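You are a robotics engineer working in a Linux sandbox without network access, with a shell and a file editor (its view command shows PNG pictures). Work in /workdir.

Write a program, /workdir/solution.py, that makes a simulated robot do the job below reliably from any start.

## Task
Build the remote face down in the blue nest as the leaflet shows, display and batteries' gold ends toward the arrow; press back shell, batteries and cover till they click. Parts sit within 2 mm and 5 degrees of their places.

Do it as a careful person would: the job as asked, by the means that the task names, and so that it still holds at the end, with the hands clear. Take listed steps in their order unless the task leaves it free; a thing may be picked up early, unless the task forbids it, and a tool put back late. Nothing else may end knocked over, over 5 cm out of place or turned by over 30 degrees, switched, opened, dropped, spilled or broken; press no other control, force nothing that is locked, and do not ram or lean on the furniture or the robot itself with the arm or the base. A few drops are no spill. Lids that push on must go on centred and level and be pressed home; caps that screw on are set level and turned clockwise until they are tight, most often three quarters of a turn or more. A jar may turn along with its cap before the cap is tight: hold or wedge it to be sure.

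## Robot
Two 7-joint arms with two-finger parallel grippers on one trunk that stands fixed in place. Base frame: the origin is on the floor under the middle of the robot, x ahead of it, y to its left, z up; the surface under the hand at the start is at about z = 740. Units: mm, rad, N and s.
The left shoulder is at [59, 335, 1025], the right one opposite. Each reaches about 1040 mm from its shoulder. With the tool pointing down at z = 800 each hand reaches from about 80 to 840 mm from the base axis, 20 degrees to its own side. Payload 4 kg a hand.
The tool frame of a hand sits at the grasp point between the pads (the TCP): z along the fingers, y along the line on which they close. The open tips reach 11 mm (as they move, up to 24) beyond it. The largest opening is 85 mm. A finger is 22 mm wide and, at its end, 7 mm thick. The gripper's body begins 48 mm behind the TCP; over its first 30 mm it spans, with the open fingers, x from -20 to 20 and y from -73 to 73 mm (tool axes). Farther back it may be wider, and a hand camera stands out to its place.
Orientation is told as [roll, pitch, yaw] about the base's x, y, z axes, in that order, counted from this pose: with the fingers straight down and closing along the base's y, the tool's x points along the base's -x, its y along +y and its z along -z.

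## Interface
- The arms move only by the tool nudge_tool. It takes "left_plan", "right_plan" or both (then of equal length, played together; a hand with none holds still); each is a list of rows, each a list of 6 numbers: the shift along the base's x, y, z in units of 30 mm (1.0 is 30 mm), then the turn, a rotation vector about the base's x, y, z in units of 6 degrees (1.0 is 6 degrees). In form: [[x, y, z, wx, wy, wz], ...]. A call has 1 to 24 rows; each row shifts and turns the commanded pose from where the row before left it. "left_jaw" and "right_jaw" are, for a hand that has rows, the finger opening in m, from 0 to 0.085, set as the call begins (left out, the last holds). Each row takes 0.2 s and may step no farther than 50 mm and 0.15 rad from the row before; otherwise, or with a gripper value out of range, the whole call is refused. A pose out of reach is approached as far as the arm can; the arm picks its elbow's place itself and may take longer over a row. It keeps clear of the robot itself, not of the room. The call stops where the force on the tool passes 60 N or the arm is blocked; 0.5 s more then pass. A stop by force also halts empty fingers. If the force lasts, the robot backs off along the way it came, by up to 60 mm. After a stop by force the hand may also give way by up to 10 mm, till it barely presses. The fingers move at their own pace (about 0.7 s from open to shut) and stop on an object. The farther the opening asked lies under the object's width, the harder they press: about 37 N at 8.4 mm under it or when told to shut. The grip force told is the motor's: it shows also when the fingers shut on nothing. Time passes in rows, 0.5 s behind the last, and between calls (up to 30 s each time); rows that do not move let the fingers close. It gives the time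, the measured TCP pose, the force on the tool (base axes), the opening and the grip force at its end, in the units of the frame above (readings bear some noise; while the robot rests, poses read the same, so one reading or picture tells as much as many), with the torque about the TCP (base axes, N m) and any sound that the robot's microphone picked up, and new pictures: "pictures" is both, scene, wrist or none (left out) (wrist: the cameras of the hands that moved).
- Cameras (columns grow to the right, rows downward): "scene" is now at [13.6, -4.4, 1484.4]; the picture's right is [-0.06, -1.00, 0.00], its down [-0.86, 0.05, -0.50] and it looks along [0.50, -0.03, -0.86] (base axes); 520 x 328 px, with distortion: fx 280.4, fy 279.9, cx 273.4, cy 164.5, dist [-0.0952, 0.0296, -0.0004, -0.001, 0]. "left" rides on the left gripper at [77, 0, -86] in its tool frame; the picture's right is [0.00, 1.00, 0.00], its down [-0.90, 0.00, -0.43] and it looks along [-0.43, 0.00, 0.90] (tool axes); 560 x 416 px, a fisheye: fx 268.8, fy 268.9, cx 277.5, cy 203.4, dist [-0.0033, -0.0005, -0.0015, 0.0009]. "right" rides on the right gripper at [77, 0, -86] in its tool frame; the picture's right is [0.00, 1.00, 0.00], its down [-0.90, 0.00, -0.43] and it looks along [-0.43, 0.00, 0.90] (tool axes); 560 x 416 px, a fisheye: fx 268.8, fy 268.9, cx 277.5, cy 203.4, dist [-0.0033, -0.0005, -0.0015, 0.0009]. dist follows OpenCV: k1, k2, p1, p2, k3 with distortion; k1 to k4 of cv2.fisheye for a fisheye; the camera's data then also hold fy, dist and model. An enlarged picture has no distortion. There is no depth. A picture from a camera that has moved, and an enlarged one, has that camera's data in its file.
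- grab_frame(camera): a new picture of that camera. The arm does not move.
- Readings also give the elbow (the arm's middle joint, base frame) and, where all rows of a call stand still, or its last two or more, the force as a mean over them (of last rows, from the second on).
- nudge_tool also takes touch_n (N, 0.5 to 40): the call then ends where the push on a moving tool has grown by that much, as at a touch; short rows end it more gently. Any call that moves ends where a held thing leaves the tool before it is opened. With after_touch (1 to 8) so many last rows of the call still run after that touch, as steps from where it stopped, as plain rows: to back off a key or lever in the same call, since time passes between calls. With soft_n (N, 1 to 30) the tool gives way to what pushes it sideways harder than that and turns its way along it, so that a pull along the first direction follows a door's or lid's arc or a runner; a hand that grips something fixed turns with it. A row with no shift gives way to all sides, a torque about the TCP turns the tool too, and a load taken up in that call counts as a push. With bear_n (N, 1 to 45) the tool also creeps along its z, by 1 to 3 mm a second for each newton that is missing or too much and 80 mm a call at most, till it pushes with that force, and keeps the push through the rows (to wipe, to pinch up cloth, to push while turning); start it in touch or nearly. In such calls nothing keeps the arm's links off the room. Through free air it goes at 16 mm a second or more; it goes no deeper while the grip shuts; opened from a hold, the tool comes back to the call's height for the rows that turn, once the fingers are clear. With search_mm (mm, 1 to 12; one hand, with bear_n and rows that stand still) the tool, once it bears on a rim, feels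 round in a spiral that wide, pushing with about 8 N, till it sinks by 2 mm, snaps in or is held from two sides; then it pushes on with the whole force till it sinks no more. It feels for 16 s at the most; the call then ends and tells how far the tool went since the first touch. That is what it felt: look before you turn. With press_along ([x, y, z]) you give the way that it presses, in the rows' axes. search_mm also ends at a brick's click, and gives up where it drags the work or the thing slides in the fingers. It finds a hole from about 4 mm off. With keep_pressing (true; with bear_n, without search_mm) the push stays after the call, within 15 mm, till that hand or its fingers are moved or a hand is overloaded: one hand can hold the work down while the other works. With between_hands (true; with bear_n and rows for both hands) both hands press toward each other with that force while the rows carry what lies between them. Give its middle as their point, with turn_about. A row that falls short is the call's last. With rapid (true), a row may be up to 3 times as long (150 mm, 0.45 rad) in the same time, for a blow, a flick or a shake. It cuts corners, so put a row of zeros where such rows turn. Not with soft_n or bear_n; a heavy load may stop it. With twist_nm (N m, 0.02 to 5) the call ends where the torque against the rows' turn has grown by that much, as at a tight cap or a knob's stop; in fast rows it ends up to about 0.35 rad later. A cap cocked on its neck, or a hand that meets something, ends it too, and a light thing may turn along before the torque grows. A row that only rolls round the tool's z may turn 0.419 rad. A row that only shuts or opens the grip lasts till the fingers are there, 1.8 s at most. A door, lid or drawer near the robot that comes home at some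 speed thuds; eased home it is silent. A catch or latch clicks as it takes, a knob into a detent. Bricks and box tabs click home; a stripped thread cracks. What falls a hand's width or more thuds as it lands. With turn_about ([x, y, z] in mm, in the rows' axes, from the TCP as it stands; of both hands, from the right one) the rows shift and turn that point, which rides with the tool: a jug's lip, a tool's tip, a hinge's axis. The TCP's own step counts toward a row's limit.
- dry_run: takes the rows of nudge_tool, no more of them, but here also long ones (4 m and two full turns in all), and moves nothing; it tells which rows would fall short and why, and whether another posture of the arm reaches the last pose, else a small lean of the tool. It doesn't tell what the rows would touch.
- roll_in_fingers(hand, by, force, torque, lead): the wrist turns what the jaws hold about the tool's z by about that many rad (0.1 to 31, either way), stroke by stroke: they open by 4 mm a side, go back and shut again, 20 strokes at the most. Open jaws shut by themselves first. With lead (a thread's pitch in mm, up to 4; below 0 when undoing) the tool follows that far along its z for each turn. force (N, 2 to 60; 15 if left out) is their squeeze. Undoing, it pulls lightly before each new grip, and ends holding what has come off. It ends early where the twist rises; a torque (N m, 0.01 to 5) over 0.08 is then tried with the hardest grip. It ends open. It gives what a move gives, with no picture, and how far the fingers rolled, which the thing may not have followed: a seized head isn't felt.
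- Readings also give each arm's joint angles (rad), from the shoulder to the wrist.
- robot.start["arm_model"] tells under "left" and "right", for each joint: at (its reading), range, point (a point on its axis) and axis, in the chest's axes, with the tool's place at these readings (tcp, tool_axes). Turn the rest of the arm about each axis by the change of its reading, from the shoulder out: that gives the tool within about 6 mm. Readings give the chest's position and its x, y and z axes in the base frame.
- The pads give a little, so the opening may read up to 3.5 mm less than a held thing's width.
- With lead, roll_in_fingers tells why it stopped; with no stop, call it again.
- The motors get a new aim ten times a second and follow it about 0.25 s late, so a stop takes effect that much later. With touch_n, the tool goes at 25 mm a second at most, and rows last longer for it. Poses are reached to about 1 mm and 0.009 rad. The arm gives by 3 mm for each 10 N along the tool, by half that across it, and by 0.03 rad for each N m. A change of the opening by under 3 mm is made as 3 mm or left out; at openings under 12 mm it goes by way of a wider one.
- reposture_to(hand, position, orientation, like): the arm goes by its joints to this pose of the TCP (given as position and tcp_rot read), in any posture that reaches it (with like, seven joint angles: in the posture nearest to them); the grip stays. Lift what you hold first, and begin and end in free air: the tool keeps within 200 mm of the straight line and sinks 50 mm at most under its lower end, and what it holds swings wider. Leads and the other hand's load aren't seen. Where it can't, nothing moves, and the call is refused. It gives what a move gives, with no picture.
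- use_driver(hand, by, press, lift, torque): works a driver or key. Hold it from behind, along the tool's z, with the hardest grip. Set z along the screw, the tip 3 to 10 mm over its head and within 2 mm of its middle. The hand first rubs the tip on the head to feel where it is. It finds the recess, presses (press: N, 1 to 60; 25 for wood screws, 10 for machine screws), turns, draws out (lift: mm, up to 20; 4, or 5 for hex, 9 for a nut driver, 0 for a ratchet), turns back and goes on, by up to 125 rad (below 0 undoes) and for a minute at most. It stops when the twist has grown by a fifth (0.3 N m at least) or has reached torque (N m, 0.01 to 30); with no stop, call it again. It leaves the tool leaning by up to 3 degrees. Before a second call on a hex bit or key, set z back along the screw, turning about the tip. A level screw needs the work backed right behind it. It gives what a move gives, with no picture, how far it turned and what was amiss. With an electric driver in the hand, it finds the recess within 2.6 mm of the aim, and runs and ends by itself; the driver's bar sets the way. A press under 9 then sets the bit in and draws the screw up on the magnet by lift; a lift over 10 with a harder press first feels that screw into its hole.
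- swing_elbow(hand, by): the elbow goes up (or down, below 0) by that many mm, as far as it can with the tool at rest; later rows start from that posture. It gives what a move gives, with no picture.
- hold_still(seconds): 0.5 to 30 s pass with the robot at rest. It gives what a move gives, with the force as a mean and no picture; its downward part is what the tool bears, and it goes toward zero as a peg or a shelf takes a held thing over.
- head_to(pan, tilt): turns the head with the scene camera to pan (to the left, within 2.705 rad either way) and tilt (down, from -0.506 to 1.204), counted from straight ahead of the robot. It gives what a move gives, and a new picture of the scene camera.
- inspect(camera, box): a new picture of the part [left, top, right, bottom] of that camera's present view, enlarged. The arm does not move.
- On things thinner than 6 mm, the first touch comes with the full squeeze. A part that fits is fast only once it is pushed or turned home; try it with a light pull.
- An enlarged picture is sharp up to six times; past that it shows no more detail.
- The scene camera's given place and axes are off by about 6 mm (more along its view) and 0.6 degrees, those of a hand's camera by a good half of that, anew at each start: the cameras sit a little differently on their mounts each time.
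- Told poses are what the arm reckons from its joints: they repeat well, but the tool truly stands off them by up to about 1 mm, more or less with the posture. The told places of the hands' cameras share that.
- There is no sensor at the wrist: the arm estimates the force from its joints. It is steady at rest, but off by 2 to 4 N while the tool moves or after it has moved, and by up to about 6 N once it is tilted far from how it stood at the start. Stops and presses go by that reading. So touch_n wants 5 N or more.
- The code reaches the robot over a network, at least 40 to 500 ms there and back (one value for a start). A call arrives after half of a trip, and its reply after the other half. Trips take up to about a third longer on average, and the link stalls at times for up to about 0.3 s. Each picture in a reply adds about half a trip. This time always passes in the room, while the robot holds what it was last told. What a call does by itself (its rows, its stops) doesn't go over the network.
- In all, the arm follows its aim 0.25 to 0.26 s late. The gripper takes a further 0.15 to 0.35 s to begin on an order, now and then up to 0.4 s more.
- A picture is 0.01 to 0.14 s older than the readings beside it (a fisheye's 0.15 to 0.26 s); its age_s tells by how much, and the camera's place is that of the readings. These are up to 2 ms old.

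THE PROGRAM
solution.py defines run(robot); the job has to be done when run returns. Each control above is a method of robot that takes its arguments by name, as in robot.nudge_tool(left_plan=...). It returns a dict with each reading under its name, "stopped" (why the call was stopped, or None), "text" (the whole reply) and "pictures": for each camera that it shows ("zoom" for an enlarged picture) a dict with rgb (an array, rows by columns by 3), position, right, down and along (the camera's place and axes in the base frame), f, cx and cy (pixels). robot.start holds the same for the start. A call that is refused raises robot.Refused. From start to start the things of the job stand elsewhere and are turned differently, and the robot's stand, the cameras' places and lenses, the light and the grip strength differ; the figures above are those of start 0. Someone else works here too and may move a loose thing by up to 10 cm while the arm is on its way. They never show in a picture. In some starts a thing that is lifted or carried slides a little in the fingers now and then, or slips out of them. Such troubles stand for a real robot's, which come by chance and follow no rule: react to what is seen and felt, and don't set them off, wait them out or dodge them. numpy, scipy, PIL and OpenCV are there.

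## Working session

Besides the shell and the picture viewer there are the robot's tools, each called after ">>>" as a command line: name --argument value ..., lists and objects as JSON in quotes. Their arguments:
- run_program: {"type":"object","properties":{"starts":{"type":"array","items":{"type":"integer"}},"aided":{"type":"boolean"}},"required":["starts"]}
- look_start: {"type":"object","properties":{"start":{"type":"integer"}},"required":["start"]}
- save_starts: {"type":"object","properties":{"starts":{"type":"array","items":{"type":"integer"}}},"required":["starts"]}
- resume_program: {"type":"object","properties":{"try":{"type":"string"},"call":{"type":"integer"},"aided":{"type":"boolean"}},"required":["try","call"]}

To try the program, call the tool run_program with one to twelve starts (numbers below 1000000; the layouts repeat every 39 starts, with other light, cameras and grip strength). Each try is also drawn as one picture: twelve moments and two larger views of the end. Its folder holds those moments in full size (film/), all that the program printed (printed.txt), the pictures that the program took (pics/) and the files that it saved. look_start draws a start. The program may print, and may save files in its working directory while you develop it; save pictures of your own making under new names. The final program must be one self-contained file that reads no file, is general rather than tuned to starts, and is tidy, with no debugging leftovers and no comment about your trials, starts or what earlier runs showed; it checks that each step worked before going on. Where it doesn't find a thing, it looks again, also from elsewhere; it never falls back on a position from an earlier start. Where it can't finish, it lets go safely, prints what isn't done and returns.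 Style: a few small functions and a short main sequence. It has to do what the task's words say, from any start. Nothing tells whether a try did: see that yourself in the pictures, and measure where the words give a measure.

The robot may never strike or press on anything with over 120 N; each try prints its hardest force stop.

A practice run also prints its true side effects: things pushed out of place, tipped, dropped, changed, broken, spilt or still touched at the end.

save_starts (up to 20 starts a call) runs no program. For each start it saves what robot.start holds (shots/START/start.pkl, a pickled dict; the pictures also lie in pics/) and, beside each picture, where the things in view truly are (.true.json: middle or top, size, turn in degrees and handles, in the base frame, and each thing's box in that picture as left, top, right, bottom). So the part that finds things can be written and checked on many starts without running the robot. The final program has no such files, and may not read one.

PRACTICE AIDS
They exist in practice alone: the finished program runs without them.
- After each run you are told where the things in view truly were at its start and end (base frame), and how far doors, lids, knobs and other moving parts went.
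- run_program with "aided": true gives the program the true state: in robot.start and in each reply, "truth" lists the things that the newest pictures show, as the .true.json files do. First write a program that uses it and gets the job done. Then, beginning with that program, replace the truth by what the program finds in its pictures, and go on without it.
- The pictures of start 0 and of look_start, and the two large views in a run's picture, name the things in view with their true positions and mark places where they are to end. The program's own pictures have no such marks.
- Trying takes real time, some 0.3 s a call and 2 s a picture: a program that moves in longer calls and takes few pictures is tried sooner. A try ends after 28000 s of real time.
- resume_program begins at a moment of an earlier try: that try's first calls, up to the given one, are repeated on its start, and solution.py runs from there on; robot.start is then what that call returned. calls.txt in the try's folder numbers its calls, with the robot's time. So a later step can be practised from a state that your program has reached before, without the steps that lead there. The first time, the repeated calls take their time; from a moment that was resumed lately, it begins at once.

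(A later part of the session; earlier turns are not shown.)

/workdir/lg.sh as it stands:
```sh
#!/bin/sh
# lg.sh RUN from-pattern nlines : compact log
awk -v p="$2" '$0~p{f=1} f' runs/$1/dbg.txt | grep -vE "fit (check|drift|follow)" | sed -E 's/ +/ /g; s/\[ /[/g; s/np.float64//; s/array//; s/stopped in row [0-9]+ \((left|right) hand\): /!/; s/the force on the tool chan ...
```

```bash
cd /workdir && ./lg.sh 052_start23 "^untangle" 400 150 | grep -vE "fit |^locate" | head -70 | cut -c1-140
```

```text
untangle circuit board 
 set_aside circuit board 
 pick circuit board ('left', ([5.6, -0.9, 30.1, 140. , 12. , 0. ]), 8, (0.4))
 mv l t244 [68.2 263.8 29.4 -144.2 11.4 0.1] miss [-0.2 0.4 -0.2] F [-0.9, -0.9, 1.6] w 13.7 0.0 
 mv l t246 [68.1 263.8 29.4 -144.2 11.4 0. ] miss F [-0.8, -0.9, 1.6] w 8.2 24.9 
 mv l t255 [-193.5 145.1 17.6 139.7 12.1 -0.2] miss [0.2 0. 3.4] F [-0.4, -0.2, 2.2] w 8.2 24.8 !touch
 mv l t257 [-193.5 145.1 17.6 139.7 12.1 -0.2] miss F [-0.3, -0.3, 1.7] w 12.9 0.1 
 => display DISPLAY [-244.8 150.1 -11.9 -75.8 1.3 0.4] 
 => circuit board BOARD [-199. 145.8 -11.2 -0.1 -0. 0.2] 
 caught [-45.8 4.3 -0.7 -75.7 1.2 0.3] wedged True
untangle circuit board 
 brace circuit board 
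 set_aside circuit board 
 pick circuit board ('left', ([4.6, -0. , 29. , 0. , 0. , 0. ]), 8, (0.0))
 mv l t288 [-194.3 145.7 16.8 0.5 0. 0.2] miss [0.2 -0.2 -0.3] F [-1.7, 0.8, 0.8] w 14.4 0.0 
 mv l t290 [-194.3 145.7 17. 0.5 -0.1 0.2] miss F [-1.7, 0.7, 0.8] w 8.2 24.7 
 mv l t297 [-96.4 80.5 19.4 -11. -0.1 -0. ] miss [0.1 -0.1 5.2] F [-0.5, 1.2, 0.0] w 8.2 25.0 !touch
 mv l t299 [-96.3 80.6 20.6 -11. -0.1 -0. ] miss F [-1.7, 1.1, -0.3] w 12.9 0.0 
 => display DISPLAY [-143.8 94.5 -10.1 -86.6 4.6 0.9] 
 => circuit board BOARD [-100.2 81.7 -9.8 -10.8 -0.1 5.3] 
 caught [-45.2 4.4 -0.6 -75.9 -0.5 -0.5] wedged True
untangle circuit board 
 push_out circuit board 
 mv l t319 [-154. 68.2 15.4 79.3 16.7 -0. ] miss [0.7 0.1 4.4] F [0.0, 1.0, 2.6] w 18.7 0.3 !touch
 mv l t320 [-153.8 68.1 14.9 79.2 16.6 -0.1] miss [0.2 -0.1 5.5] F [-2.2, 2.8, 13.1] w 19.1 0.8 
 mv l t325 [-150.3 88.5 15.1 78.3 17.3 -0.6] miss [-1.5 -7.2 5.7] F [-3.6, -8.7, 10.8] w 18.7 0.8 
 mv l t330 [-145.2 110.9 14.9 78.4 17.2 -0.8] miss [-0.3 -5.5 5.5] F [-1.1, -6.5, 10.1] w 19.1 0.1 
 mv l t359 [-155. 54.4 14.1 79.1 16.2 -0.3] miss [2.5 4.6 4.7] F [-0.1, 8.7, 10.2] w 19.1 0.8 
 mv l t361 [-158. 49.5 34.7 79.1 16.7 -0.3] miss [-0.5 -0.3 0.3] F [0.9, 0.9, -1.2] w 18.7 0.0 
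 => display DISPLAY [-125.9 139. -10.8 -113.8 1.7 2.9] 
pick display ('left', ([-14. , 0. , 23.7, -0. , 0. , 0. ]), 38, (2.3))
 mv l t378 [-121.4 151. 13. -114. 1.5 3.1] miss [0.2 0.1 0.4] F [-1.0, 0.5, 3.3] w 44.1 0.1 
 mv l t381 [-121.4 150.3 14.1 -113.8 1.5 3.1] miss F [-2.1, 0.3, 4.8] w 37.8 18.1 
insert 
 mv l t396 [32.4 -1.1 31.7 0.2 0.7 -0.1] miss [0.2 -1. 10.3] F [0.9, -0.5, 0.7] w 37.8 18.8 !touch
 mv l t399 [31.9 0.7 32.3 0.2 0.8 0.4] miss F [0.9, -0.3, 0.7] w 43.3 0.2 
 => display DISPLAY [44.4 0.7 10.9 -1. 8.2 -5. ] off [-1.1 0. 10.2 -1.2 8.2 -5. ]
pick display ('right', ([-12.3, 0. , 24.4, 0. , -12. , 0. ]), 38, (0.7))
 mv r t421 [36. 2.7 36.1 0.3 -3.8 -4.7] miss [-0. 0.2 0.1] F [-0.5, 0.3, -0.1] w 44.5 0.1 
 mv r t423 [36. 2.9 36.2 0.3 -3.8 -4.7] miss F [-0.4, 0.2, 0.1] w 37.8 18.4 
insert 
 mv r t430 [36.4 0.8 32.8 0.1 -9.3 0.3] miss [1.2 0.7 10.4] F [-0.3, -1.2, 0.4] w 37.8 18.2 !touch
 mv r t433 [34.7 -0.7 33.7 0.1 -9.8 0.3] miss F [0.1, -1.0, 0.2] w 43.3 0.1 
 => display DISPLAY [46.8 1.4 9.7 -0.7 8.1 -3.9] off [0.9 1.1 9. -0.9 8.1 -3.9]
pick display ('right', ([-12.3, 0. , 24.4, 0. , -12. , 0. ]), 38, (0.7))
 mv r t446 [38.6 2.9 34.4 0.2 -3.8 -3.9] miss [0.2 -0.2 -0.3] F [-0.8, 0.3, 0.3] w 44.1 0.2 
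 mv r t448 [39.1 3.5 35.9 -0.3 -3.9 -3.7] miss F [-2.0, -0.1, 2.6] w 24.2 0.0 !the held thing left the tool; the commanded pose is now the 
Setback: the right arm did not get through: !the held thing left the tool; the commanded pose is now the measured one
 => display DISPLAY [47.1 1.7 9.4 -0.7 7.8 -4.1] off [1.3 2.2 8.7 -0.5 7.8 -4.1]
pick display ('right', ([-12.3, -0. , 24.4, 180. , 12. , 0. ]), 38, (0.7))
 mv r t465 [38.2 3.5 33.8 -179.9 4.4 4. ] miss [0.2 0.2 -0.1] F [-1.3, 0.3, -0.6] w 44.5 0.1 
 mv r t467 [38. 3.5 33.7 -179.9 4.4 4. ] miss F [-1.0, 0.3, -0.1] w 37.8 18.3 
insert 
 mv r t475 [36.9 -0.1 32.8 179.6 4.3 0.4] miss [0.3 0.4 9.7] F [-0.4, 0.3, -0.6] w 37.8 18.1 !touch
 mv r t478 [36.2 -1.2 34. -179.8 3.7 0.4] miss F [0.2, 0.5, 0.7] w 42.9 0.0 
 => display DISPLAY [44.8 -1.8 11.7 0.9 0.1 -9.9] off [-0.9 -1.5 11. 1. 0.1 -9.9]
pick display ('right', ([-14. , 0. , 23.2, 180. , 0. , 0. ]), 38, (0.5))
 mv r t493 [31.2 1.3 34.1 -179.5 -0.2 9.6] miss [0.1 -0.1 0.9] F [-1.1, -0.8, 2.4] w 44.1 0.2 
 mv r t495 [31.1 2.6 34.6 -179.3 0. 9.3] miss F [-1.5, 0.1, 4.0] w 37.8 17.9 
insert 
 mv r t503 [33.4 -0.5 33.6 179.5 -9. 0.8] miss [0.2 -0.2 10.5] F [-2.3, 0.3, 1.1] w 37.8 18.6 !touch
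 mv r t505 [33.3 -0.2 34.5 179.5 -9. 0.7] miss F [-2.0, 0.2, 1.1] w 42.9 0.1 
 => display DISPLAY [43.3 0.3 8.8 -0. -0.6 -4.5] off [-2.5 0.3 8.1 -0. -0.6 -4.5]
pick display ('right', ([-14. , 0. , 23.2, 180. , 0. , 0. ]), 38, (0.3))
 mv r t525 [29.3 2.3 31.4 179.5 0.7 4.6] miss [0.6 0.5 1. ] F [-1.6, 0.1, 2.4] w 44.1 0.0 
 mv r t526 [29.2 3. 32.2 179.6 0.9 4.2] miss F [-2.1, 0.4, 3.8] w 37.8 19.4 
insert 
 mv r t534 [32.8 0.4 33. 179.8 -6.5 0.1] miss [0.2 0.4 10.2] F [-1.3, 0.2, -0.7] w 37.8 18.6 !touch
 mv r t536 [32.8 -1. 33.8 179.9 -7.3 0.1] miss F [-1.3, -0.1, -1.5] w 43.3 0.0 
 => display DISPLAY [43.5 -0.6 11.3 0.7 -0.1 -9.7] off [-2.2 -0.6 10.6 0.6 -0.1 -9.7]
```

```bash
cd /workdir && ls && wc -l src/*
```

```text
__pycache__
build.sh
crop.py
dev
lg.sh
mos.py
pics
refit.py
resid.py
runs
shots
show.py
solution.py
src
start0
truth.py
  248 src/1_shapes.py
  270 src/2_vision.py
  140 src/3_arm.py
  310 src/4_bench.py
  470 src/5_task.py
   97 src/9_debug.py
 1535 total
```

```bash
cd /workdir && cat src/5_task.py
```

```text
# ---------------------------------------------------------------- handling parts


@dataclass(eq=False)
class Grasp:
    """hand: the hand's pose in the part's frame."""
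    arm: Arm
    hand: np.ndarray
    width: float
    cost: float = 0.0


def grip_pose(shape, grip, lean, roll=0.0):
    """The hand's pose in the part's frame, with both fingertips down at the best level."""
    x, y, yaw, width = grip
    hand = pose(x, y, 0, yaw) @ pose(roll=roll) @ pose(pitch=lean) @ pose(-np.clip(lean / 2, -8, 8), 0, tip(width) - 3)
    ends = carried(hand, fingertips(width, width))[:, 2].reshape(2, 4, -1)[:, 0]
    return raised(hand, shape.hold[0] - ends.min(1).max())


def grasps(bench, part, leans=(0, 12, -12, 22, -22, 32, -32)):
    """The ways to take the part where it lies, the best first."""
    found = []
    for grip in part.shape.grips:
        slope = six(part.pose @ pose(yaw=grip[2]))[5]
        for lean, roll in product(leans, (0, -slope / 2, -slope) if abs(slope) > 3 else (0,)):
            hand = part.pose @ grip_pose(part.shape, grip, lean, roll)
            rise = max(0, bench.clash(carried(hand, fingertips(grip[3], grip[3] + 6)), part))
            hand = inv(part.pose) @ raised(hand, rise)
            cost = (8 * (rise / np.ptp(part.shape.hold)) ** 2 + norm(grip[:2]) / 40 + 2 * (lean / 30) ** 2 + 3 * (roll / 8) ** 2
                    + sum(6 * np.exp(-norm(six(inv(hand) @ tried)) / 20) for tried in part.failed))
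            found += [Grasp(arm, hand, grip[3], cost + bench.strain(arm, part.pose @ hand)) for arm in bench.arms]
    return sorted((grasp for grasp in found if grasp.cost < np.inf), key=lambda grasp: grasp.cost)


def setting_cost(bench, part, grasp, goal, drop=0.0):
    """How awkward it is to set the part down at the goal with that grasp."""
    hand = goal @ grasp.hand
    falls = [max(0, bench.clash(finger, part)) for finger in np.split(carried(hand, fingertips(grasp.width, grasp.width + 5)), 2)]
    return bench.strain(grasp.arm, hand) + max(falls) / 2 + 6 * max(0, max(falls) - drop) + 10 * max(0, np.ptp(falls) - 0.8)


def pick(bench, part, grasp):
    """Grips the part, after a last look from right above it."""
    arm = grasp.arm
    part.failed.append(grasp.hand)
    bench.travel(arm, raised(part.pose @ grasp.hand, 40), grasp.width + 22)
    view = arm.look(part.pose[:3, 3], 2 * max(part.shape.size) + 40)
    seen, agreement = best_fit([view], part.shape, part.pose, (1, 1, 0.1, 1, 0.1, 0.1))
    if agreement < 0.35:
        raise Setback(f'the {part.name} has moved')
    hand = seen @ grasp.hand
    arm.move(raised(hand, 28), opening=grasp.width + 6, rest=3)
    arm.move(raised(hand, 14), raised(hand, -0.7 * min(3, len(part.failed))), step=4, touch_n=7)
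    arm.move(opening=grasp.width - (4 if grasp.width > 15 else 8), rest=5)
    if abs(arm.opening - grasp.width + 0.3) > 2:
        let_go(arm, grasp.width + 6)
        raise Setback(f'the grip on the {part.name} missed')
    bench.held = part, grasp
    part.failed.pop()
    held = inv(arm.pose) @ seen
    grasp.hand = inv(pose(y=-carried(held, [*grasp.hand[:2, 3], 0])[1]) @ held)


def carry(bench, goal, height):
    """Lifts the held part gently and brings it over the goal."""
    _, grasp = bench.held
    grasp.arm.move(raised(grasp.arm.aim, 12), step=4)
    bench.travel(grasp.arm, raised(goal @ grasp.hand, height))


def let_go(arm, opening):
    arm.move(opening=opening, rest=4)
    arm.move(raised(arm.aim, 15), step=5)


def release(bench, goal):
    part, grasp = bench.held
    part.pose, bench.held = goal, None
    let_go(grasp.arm, grasp.width + 5)


def lower(bench, goal):
    """Lowers the held part onto the goal and lets go. If the fingers land first, they are eased off before they open."""
    _, grasp = bench.held
    arm, hand = grasp.arm, goal @ grasp.hand
    arm.move(raised(hand, -3), step=2, touch_n=6)
    if arm.pose[2, 3] > hand[2, 3] + 2:
        arm.move(raised(hand, arm.pose[2, 3] - hand[2, 3] + 1))
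    release(bench, goal)


def slot_in(bench, goal):
    """Lowers the held window into its slot; where it meets the rim, lifts it and tries a little to the side."""
    part, grasp = bench.held
    for x, y in [(0, 0)] + sorted(product((0, 0.6, -0.6, 1.2, -1.2), (0, 0.7, -0.7)), key=norm):
        hand = pose(x, y) @ goal @ grasp.hand
        for _ in range(2):
            grasp.arm.move(raised(hand, 4.5), step=4, rest=2)
        grasp.arm.move(raised(hand, -2), step=2, touch_n=6)
        if grasp.arm.pose[2, 3] < hand[2, 3] + 1.3:
            return release(bench, goal)
    raise Setback(f'the {part.name} did not go into its slot')


def measure_grip(bench):
    """Sees how the held part sits in the fingers. Gives the view, with the part blanked."""
    part, grasp = bench.held
    shape, guess = part.shape, grasp.arm.pose @ inv(grasp.hand)
    along, aside, _ = abs(carried(inv(grasp.hand), shape.edges[:, :3])).T
    squash = 1 - abs(grasp.hand[:2, 1]) * max(0, 1 - grasp.arm.opening / grasp.width) * (shape is KEYPAD)
    view = grasp.arm.look(guess[:3, 3], 200)
    free = ((along > 16) | (aside < grasp.width / 2 - 0.7)) & view.shows(carried(guess, shape.edges[:, [0, 1, 3]]))
    shape = replace(shape, edges=shape.edges[free] * [*squash, 1, 1, 1, 1, 1])
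    sway = shape.sway / 8
    seen, agreement = fit([view], shape, guess, (2, 1.2, 0.7, 0.5), (1.5, 0.7, 0.3, 1.5, sway, sway / 2))
    slid, better = fit([view], shape, guess, (8, 5, 3, 2, 1.2, 0.7, 0.5), (6, 2, min(4, max(shape.size) / 15), 8, 6 * sway, 2 * sway))
    if better > agreement + 0.15:
        seen, agreement = slid, better
    if agreement < 0.3:
        raise Setback(f'the {part.name} is not in the fingers as it should be')
    grasp.hand = inv(seen) @ view.hand
    view.blank(shape, seen)
    return view


def insert(bench, seat):
    """Brings the held part over its seat, lines it up by sight and sets it in."""
    part, grasp = bench.held
    goal = raised(seat, part.proud)
    carry(bench, goal, 26)
    for height in (11, 8):
        goal = raised(inv(drift(bench, [measure_grip(bench)])) @ seat, part.proud)
        if setting_cost(bench, part, grasp, goal, part.drop + 2) > 25:
            raise Setback(f'the {part.name} cannot be set in as it is held')
        grasp.arm.move(raised(goal @ grasp.hand, height), step=8, rest=2)
    (slot_in if part.shape in WINDOWS else lower)(bench, goal)


def free_spots(bench, part, room, yaws=(0, 90, -90, 180)):
    """Level poses on the bare table before the trays, with that much room at the part's sides."""
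    length, width, _ = np.add(part.shape.size, (22, room, 0))
    outline = np.array(spots(np.linspace(-length, length, 15), np.linspace(-width, width, 13), 0.5))
    poses = [pose(bench.nest[0, 3] + x, y, TABLE, yaw) for x in range(-305, -120, 35) for y in range(-315, 316, 35) for yaw in yaws]
    return [raised(T, -part.shape.underside[0, 2]) for T in poses if bench.clash(carried(T, outline), part) < 0]


def best_way(bench, part, options, goals, drop=0.0, worth=lambda goal: 0):
    """The cost, grasp and goal that go best together."""
    ways = [(grasp.cost + setting_cost(bench, part, grasp, goal, drop) + worth(goal), grasp, goal) for grasp in options for goal in goals]
    return min(ways, key=lambda way: way[0], default=(np.inf, None, None))


def remoteness(goal):
    return norm(goal[:2, 3] - [450, 0]) / 150 + abs(six(goal)[3]) / 90


def set_aside(bench, part, goals=None, worth=remoteness):
    """Moves the part, or the one in the fingers, to one of the goals or any free spot that both arms reach."""
    options = [bench.held[1]] if bench.held else grasps(bench, part)[:8]
    for room in (22, 15, 8):
        cost, grasp, goal = best_way(bench, part, options, sorted(goals or free_spots(bench, part, room), key=worth)[:60], 6, worth)
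        if cost < np.inf:
            break
        goals = None
    else:
        raise Setback(f'there is no way to move the {part.name} aside')
    if not bench.held:
        pick(bench, part, grasp)
    carry(bench, goal, 22)
    lower(bench, goal)


def fetch(bench, part):
    """Takes the part to its seat; or, if no grasp suits both places, to a spot from where one will."""
    options = grasps(bench, part)
    if norm(bench.offset(part, part.pose)[:3]) < 5 and not any(grasp.cost < 8 + 8 * part.coaxed for grasp in options):
        part.coaxed += 1
        return slide(bench, part, part.pose @ inv(pose(*bench.offset(part, part.pose))))
    if in_gap(bench, part) and not any(grasp.cost < 4 for grasp in options):
        return slide(bench, part, pose(-45) @ part.pose)
    seats = bench.seats(part)
    cost, grasp, goal = best_way(bench, part, options, [raised(seat, part.proud) for seat in seats], part.drop)
    if not options or cost > options[0].cost + 12:
        return set_aside(bench, part)
    pick(bench, part, grasp)
    insert(bench, raised(goal, -part.proud))


def reach_to_press(bench, point):
    """Brings the shut fingertips of the handier arm over a point. Gives that arm and its pose at the point."""
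    ways = [(arm, pose(*point) @ grip_pose(RIM, (0, 0, yaw, 0), lean)) for arm in bench.arms
            for yaw in six(bench.shell)[3] + np.array([0, 180]) for lean in (0, 12, -12, 22, -22, 32, -32)]
    arm, hand = min(ways, key=lambda way: bench.strain(*way) + way[0].distance(way[1]) / 800)
    bench.travel(arm, raised(hand, 25), 0)
    arm.move(raised(hand, 5), step=10, rest=2)
    return arm, hand


def press(bench, part):
    arm, hand = reach_to_press(bench, carried(part.pose, [0, 0, part.shape.size[2]]))
    clicks = arm.clicks
    arm.move(raised(hand, -38), step=2, touch_n=36)
    arm.move(raised(hand, 15), step=6)
    part.clicked |= arm.clicks > clicks
    part.pose = raised(part.pose, -part.proud) if part.clicked else part.pose


def slide(bench, part, goal):
    """Slides a part to the goal under the fingertips."""
    arm, hand = reach_to_press(bench, carried(part.pose, [0, 0, part.shape.size[2]]))
    arm.move(raised(hand, -8), step=2, touch_n=7)
    pressing = raised(arm.aim, -2.5)
    arm.move(pressing, level(goal) @ inv(level(part.pose)) @ pressing, step=0.7, rest=2, touch_n=20)
    arm.move(raised(arm.aim, 20), step=4)
    part.pose = goal


def stand_up(bench, part):
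    """Takes the fallen window with the hand lying low on its side, swings it upright and sets it down."""
    def roomy(arm, hand):
        lane = [(32, y, z) for y in range(-70, 71, 20) for z in range(40, 161, 20)]
        return bench.strain(arm, hand) < 9 and bench.clash(carried(hand, lane), part) < 0

    def suits(T):
        return any(roomy(arm, T @ grip_pose(part.shape, grip, 68)) for arm in bench.arms for grip in part.shape.grips)
    options = [grasp for grasp in grasps(bench, part, [68]) if roomy(grasp.arm, part.pose @ grasp.hand)]
    goals = [part.pose @ pose(z=5.7, pitch=pitch) @ pose(z=-2) for pitch in (83, -83)]
    cost, grasp, goal = best_way(bench, part, options, goals, 1)
    if cost > 25:
        return set_aside(bench, part, [T for T in free_spots(bench, part, 22, (90, -90)) if suits(T)])
    upright = part.pose
    pick(bench, part, grasp)
    carry(bench, goal, 22)
    lower(bench, goal)
    part.shape, part.pose = WINDOW, upright


# ---------------------------------------------------------------- freeing a wedged display
# A thin part (the host) can be caught between the display's glass and its frame. It yields only slowly, to a steady push.


def in_gap(bench, part):
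    """Whether the part lies at the mouth of a gap between the nest and a tray."""
    x, y, z = carried(inv(bench.nest), part.pose[:3, 3])
    return -125 < x < 0 and abs(abs(y) - GAP) < 20 and z < -8


def backings(bench, host, caught):
    """Poses in which the nest and a tray back the host while the display is pushed out of its side: across the mouth
    of the gap between them or, if the display is too near its end for that, aslant with the other end in the gap."""
    length, width, _ = host.shape.size
    end, side = -np.sign(caught[0, 3]), np.sign(caught[1, 3])
    span = end * carried(caught, DISPLAY.underside)[:, 0]
    if span.min() > 13 - length:
        return [bench.nest @ pose(-94.6, y, -11, -90 * side) @ pose(-caught[0, 3], -side * (width + 13)) for y in (GAP, -GAP)]
    found = []
    for y, depth in product((GAP, -GAP), min(78, length - span.max() - 11) - np.array([0, 4, 8, 12])):
        slant = np.degrees(np.arcsin(min(1, 55 / np.hypot(depth, 2 * width))) - np.arctan2(2 * width, depth))
        corner = bench.nest @ pose(-93.5, y + 27.5 * end * side, -11, 90 - end * (90 + side * slant))
        found.append(corner @ pose(end * (depth - length), -side * width))
    return found


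def brace(bench, host, display):
    """Takes the host to a backing, or first clears a part away from there."""
    caught = inv(host.pose) @ display.pose
    side = np.sign(caught[1, 3])

    def lane(goal):
        return carried(goal, [*host.shape.underside, *spots(caught[0, 3] + np.arange(-24, 25, 6), side * np.arange(-60, 101, 5), 0)])

    def covers(shape, T, goal):
        return sunk(lane(goal), T, shape.boxes, 10) > -999

    def blockers(goal):
        return [other for other in bench.others(host, display) if not other.done and covers(other.shape, other.pose, goal)]
    goals = backings(bench, host, caught)
    goal = min(goals, key=lambda goal: len(blockers(goal)) + norm(goal[:2, 3] - [450, 0]) / 1000)
    for other in blockers(goal)[:1]:
        locate(bench, other)
        if other in blockers(goal):
            set_aside(bench, other, [T for T in free_spots(bench, other, 22) if not covers(other.shape, T, goal)])
        return
    goals = [other for other in goals if norm(other[:2, 3] - goal[:2, 3]) < 30]
    set_aside(bench, host, goals, lambda other: norm(other[:2, 3] - goal[:2, 3]) / 4)
    display.pose = host.pose @ caught


def footholds(bench, host, caught):
    """Hand poses and openings at which the fingertips stand on the host right behind the display: shut at the middle of
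    an edge that lies square, else astride the hindmost corner. The hand leans the way that it is to push."""
    frame = pose(*caught[:2, 3], host.shape.boxes[0, 4], 90 * np.sign(caught[1, 3]))
    x, y, _ = carried(inv(frame) @ caught, np.array(rect(-22, 22, -19, 19, 0, 0, ANY, 0, 0.25))[:, :3]).T
    square = abs((six(caught)[3] + 45) % 90 - 45) < 10
    for depth in (0,) if square else (4, 6, 8, 10, 12, 14, 1.5):
        chord = np.zeros(1) if square else y[x < x.min() + depth]
        middle, opening = (chord.min() + chord.max()) / 2, 0 if square else min(np.ptp(chord) + 2, 32)
        met = x[abs(abs(y - middle) - opening / 2 - 3.5) < 4.4].min()
        hand = frame @ pose(met - 4.2, middle, 3, 0, 22) @ pose(-8, 0, tip(opening) - 3)
        if all(abs(sunk(carried(hand, fingertips(opening, opening)), np.eye(4), host.shape.boxes, rim)) < 0.5 for rim in (0.5, -0.5)):
            yield from ((host.pose @ hand @ pose(yaw=yaw), opening) for yaw in (0, 180))


def push_out(bench, host, display):
    """Pushes the display sideways for some minutes. The arm yields like a spring, so the lead of its aim sets the force.
    Once the display has given way or moves no more, the host is drawn back from it."""
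    caught = inv(host.pose) @ display.pose
    ways = [(arm, *hold) for hold in list(footholds(bench, host, caught))[:2] for arm in bench.arms if bench.strain(arm, hold[0]) < np.inf]
    if not ways:
        display.wedged = False
        raise Setback('the fingers have no room behind the display')
    arm, hand, opening = min(ways, key=lambda way: bench.strain(*way[:2]))
    way = level(host.pose)[:3, 1] * np.sign(caught[1, 3])
    bench.travel(arm, raised(hand, 25), opening)
    arm.move(raised(hand, 7), step=8, rest=2)
    arm.move(raised(hand, -4), step=2, touch_n=6)
    start, gone, going = raised(arm.aim, -6), [0.0], True
    arm.move(start, step=2, touch_n=40)
    while going and len(gone) < 16:
        lead = gone[-1] + 28
        stopped = arm.move(pose(*way * lead) @ start, step=1.5, touch_n=40)['stopped']
        arm.read(bench.robot.hold_still(seconds=20 if len(gone) > 1 else 1))
        gone.append((arm.pose - start)[:3, 3] @ way)
        going = not stopped and gone[-1] < lead - 6 and (len(gone) < 7 or gone[-1] > gone[-5] + 0.6)
    arm.move(pose(*way * (gone[-1] - (4 if going else 65))) @ start, step=2, rest=2, touch_n=40)
    arm.move(raised(arm.aim, 25), step=4, touch_n=40)
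    display.pose = pose(*way * gone[-1]) @ display.pose


def untangle(bench, host, display):
    """Lifts the host away from the display. If the display has come along, takes the next step to get it out."""
    caught = inv(host.pose) @ display.pose
    if not display.wedged:
        set_aside(bench, host, free_spots(bench, host, 45))
        display.wedged = examine(bench, display, host.pose @ caught) and tangled(host, display)
    elif any((abs(six(inv(goal) @ host.pose)[:4]) < [10, 20, 6, 10]).all() for goal in backings(bench, host, caught)):
        push_out(bench, host, display)
    else:
        brace(bench, host, display)


# ---------------------------------------------------------------- the job


def lies_on(a, b):
    """Whether a part lies on another."""
    points = carried(inv(b.pose) @ a.pose, a.shape.underside)
    within = (abs(points[:, :2]) < np.subtract(b.shape.size[:2], 1)).all(1)
    return within.any() and points[within, 2].mean() > b.shape.underside[0, 2] + 1


def tangled(host, display):
    """Whether a thin part may be caught in the display."""
    points = carried(inv(host.pose) @ display.pose, display.shape.underside)
    within = (abs(points[:, :2]) < np.subtract(host.shape.size[:2], 1)).all(1)
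    return display.shape is DISPLAY and host.shape in (FRONT, BOARD) and within.any()


def on_nest(bench, part):
    return (abs(carried(inv(bench.nest) @ part.pose, part.shape.underside)[:, :2]) < [84, 38]).all(1).any()


def rides(part, shell):
    return shell.shape is FRONT and norm(six(inv(shell.pose @ part.seat) @ part.pose)[:4]) < 3


def in_the_way(bench, part):
    """A loose part that lies on the nest or on this part or is tangled with it, if there is one."""
    return next((other for other in bench.others(part) if not other.done and not rides(other, part)
                 and (on_nest(bench, other) or lies_on(other, part) or tangled(other, part) or tangled(part, other))), None)


def clear_away(bench, part, blocker):
    locate(bench, blocker)
    if in_the_way(bench, part) is not blocker:
        return
    if tangled(part, blocker):
        untangle(bench, part, blocker)
    elif tangled(blocker, part):
        untangle(bench, blocker, part)
    else:
        set_aside(bench, blocker)


def resting(bench, part):
    """Whether the part lies on its seat, ready to be pressed."""
    x, y, z, yaw, pitch, roll = bench.offset(part, part.pose)
    return np.hypot(x, y) < 2.2 and z < part.proud + 2.5 and abs(yaw) < 4 + 2 * part.shape.rolls and np.hypot(pitch, roll) < 12


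def seated(bench, part):
    x, y, z, yaw, pitch, roll = bench.offset(part, part.pose)
    if part.proud:
        return part.clicked and resting(bench, part) and z < part.proud / 2 + 1.5
    return np.hypot(x, y) < 1.8 and abs(z) < 1.3 and abs(yaw) < 3.5 and np.hypot(pitch, roll) < 4.2


def advance(bench, part):
    """Looks at the part and takes the next action that brings it nearer to its seat."""
    locate(bench, part)
    blocker = in_the_way(bench, part)
    if blocker:
        clear_away(bench, part, blocker)
    elif part.shape is FALLEN_WINDOW:
        stand_up(bench, part)
    elif seated(bench, part):
        part.done = True
        if part.shape in (FRONT, BACK):
            bench.set_shell(part.pose)
    elif part.proud and resting(bench, part):
        press(bench, part)
    else:
        fetch(bench, part)


def recover(bench):
    """After a setback, puts down what is still held and frees the hands."""
    if bench.held:
        part, grasp = bench.held
        part.failed.append(grasp.hand)
        grasp.arm.move(rest=3)
        if grasp.arm.opening > grasp.width - 2.5:
            return set_aside(bench, part)
        x, y, _, yaw, _, _ = six(grasp.arm.pose @ inv(grasp.hand))
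        part.pose, bench.held = pose(x, y, TABLE + 6, yaw), None


def attempt(bench, action, *things):
    """Runs an action. Tells whether it went through."""
    try:
        action(bench, *things)
    except (Setback, bench.robot.Refused) as setback:
        print('Setback:', setback)
        return False
    return True


def build(bench):
    if not any(attempt(bench, take_stock, shift) for shift in (0, 45, -45)):
        raise Hopeless('not everything was found')
    while part := next((part for part in bench.parts if not part.done), None):
        part.tries += 0.5 if any(other.wedged for other in bench.parts if not other.done) else 1
        if part.tries > 14:
            raise Hopeless(f'the {part.name} would not go in')
        if attempt(bench, recover):
            attempt(bench, advance, part)


def withdraw(bench):
    """Lets go of what is still held and takes the hands away."""
    if not attempt(bench, recover) and bench.held:
        _, grasp = bench.held
        below = grasp.arm.aim @ inv(grasp.hand)
        attempt(bench, lower, raised(below, TABLE - below[2, 3]))
    for arm in bench.arms if bench.nest is not None else ():
        attempt(bench, Bench.park, arm)


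def run(robot):
    bench = Bench(robot)
    try:
        build(bench)
    except Hopeless as reason:
        print('Giving up:', reason)
    withdraw(bench)
    missing = [part.name for part in bench.parts if not part.done]
    print('Not in place: ' + ', '.join(missing) if missing else 'The remote is built.')
```

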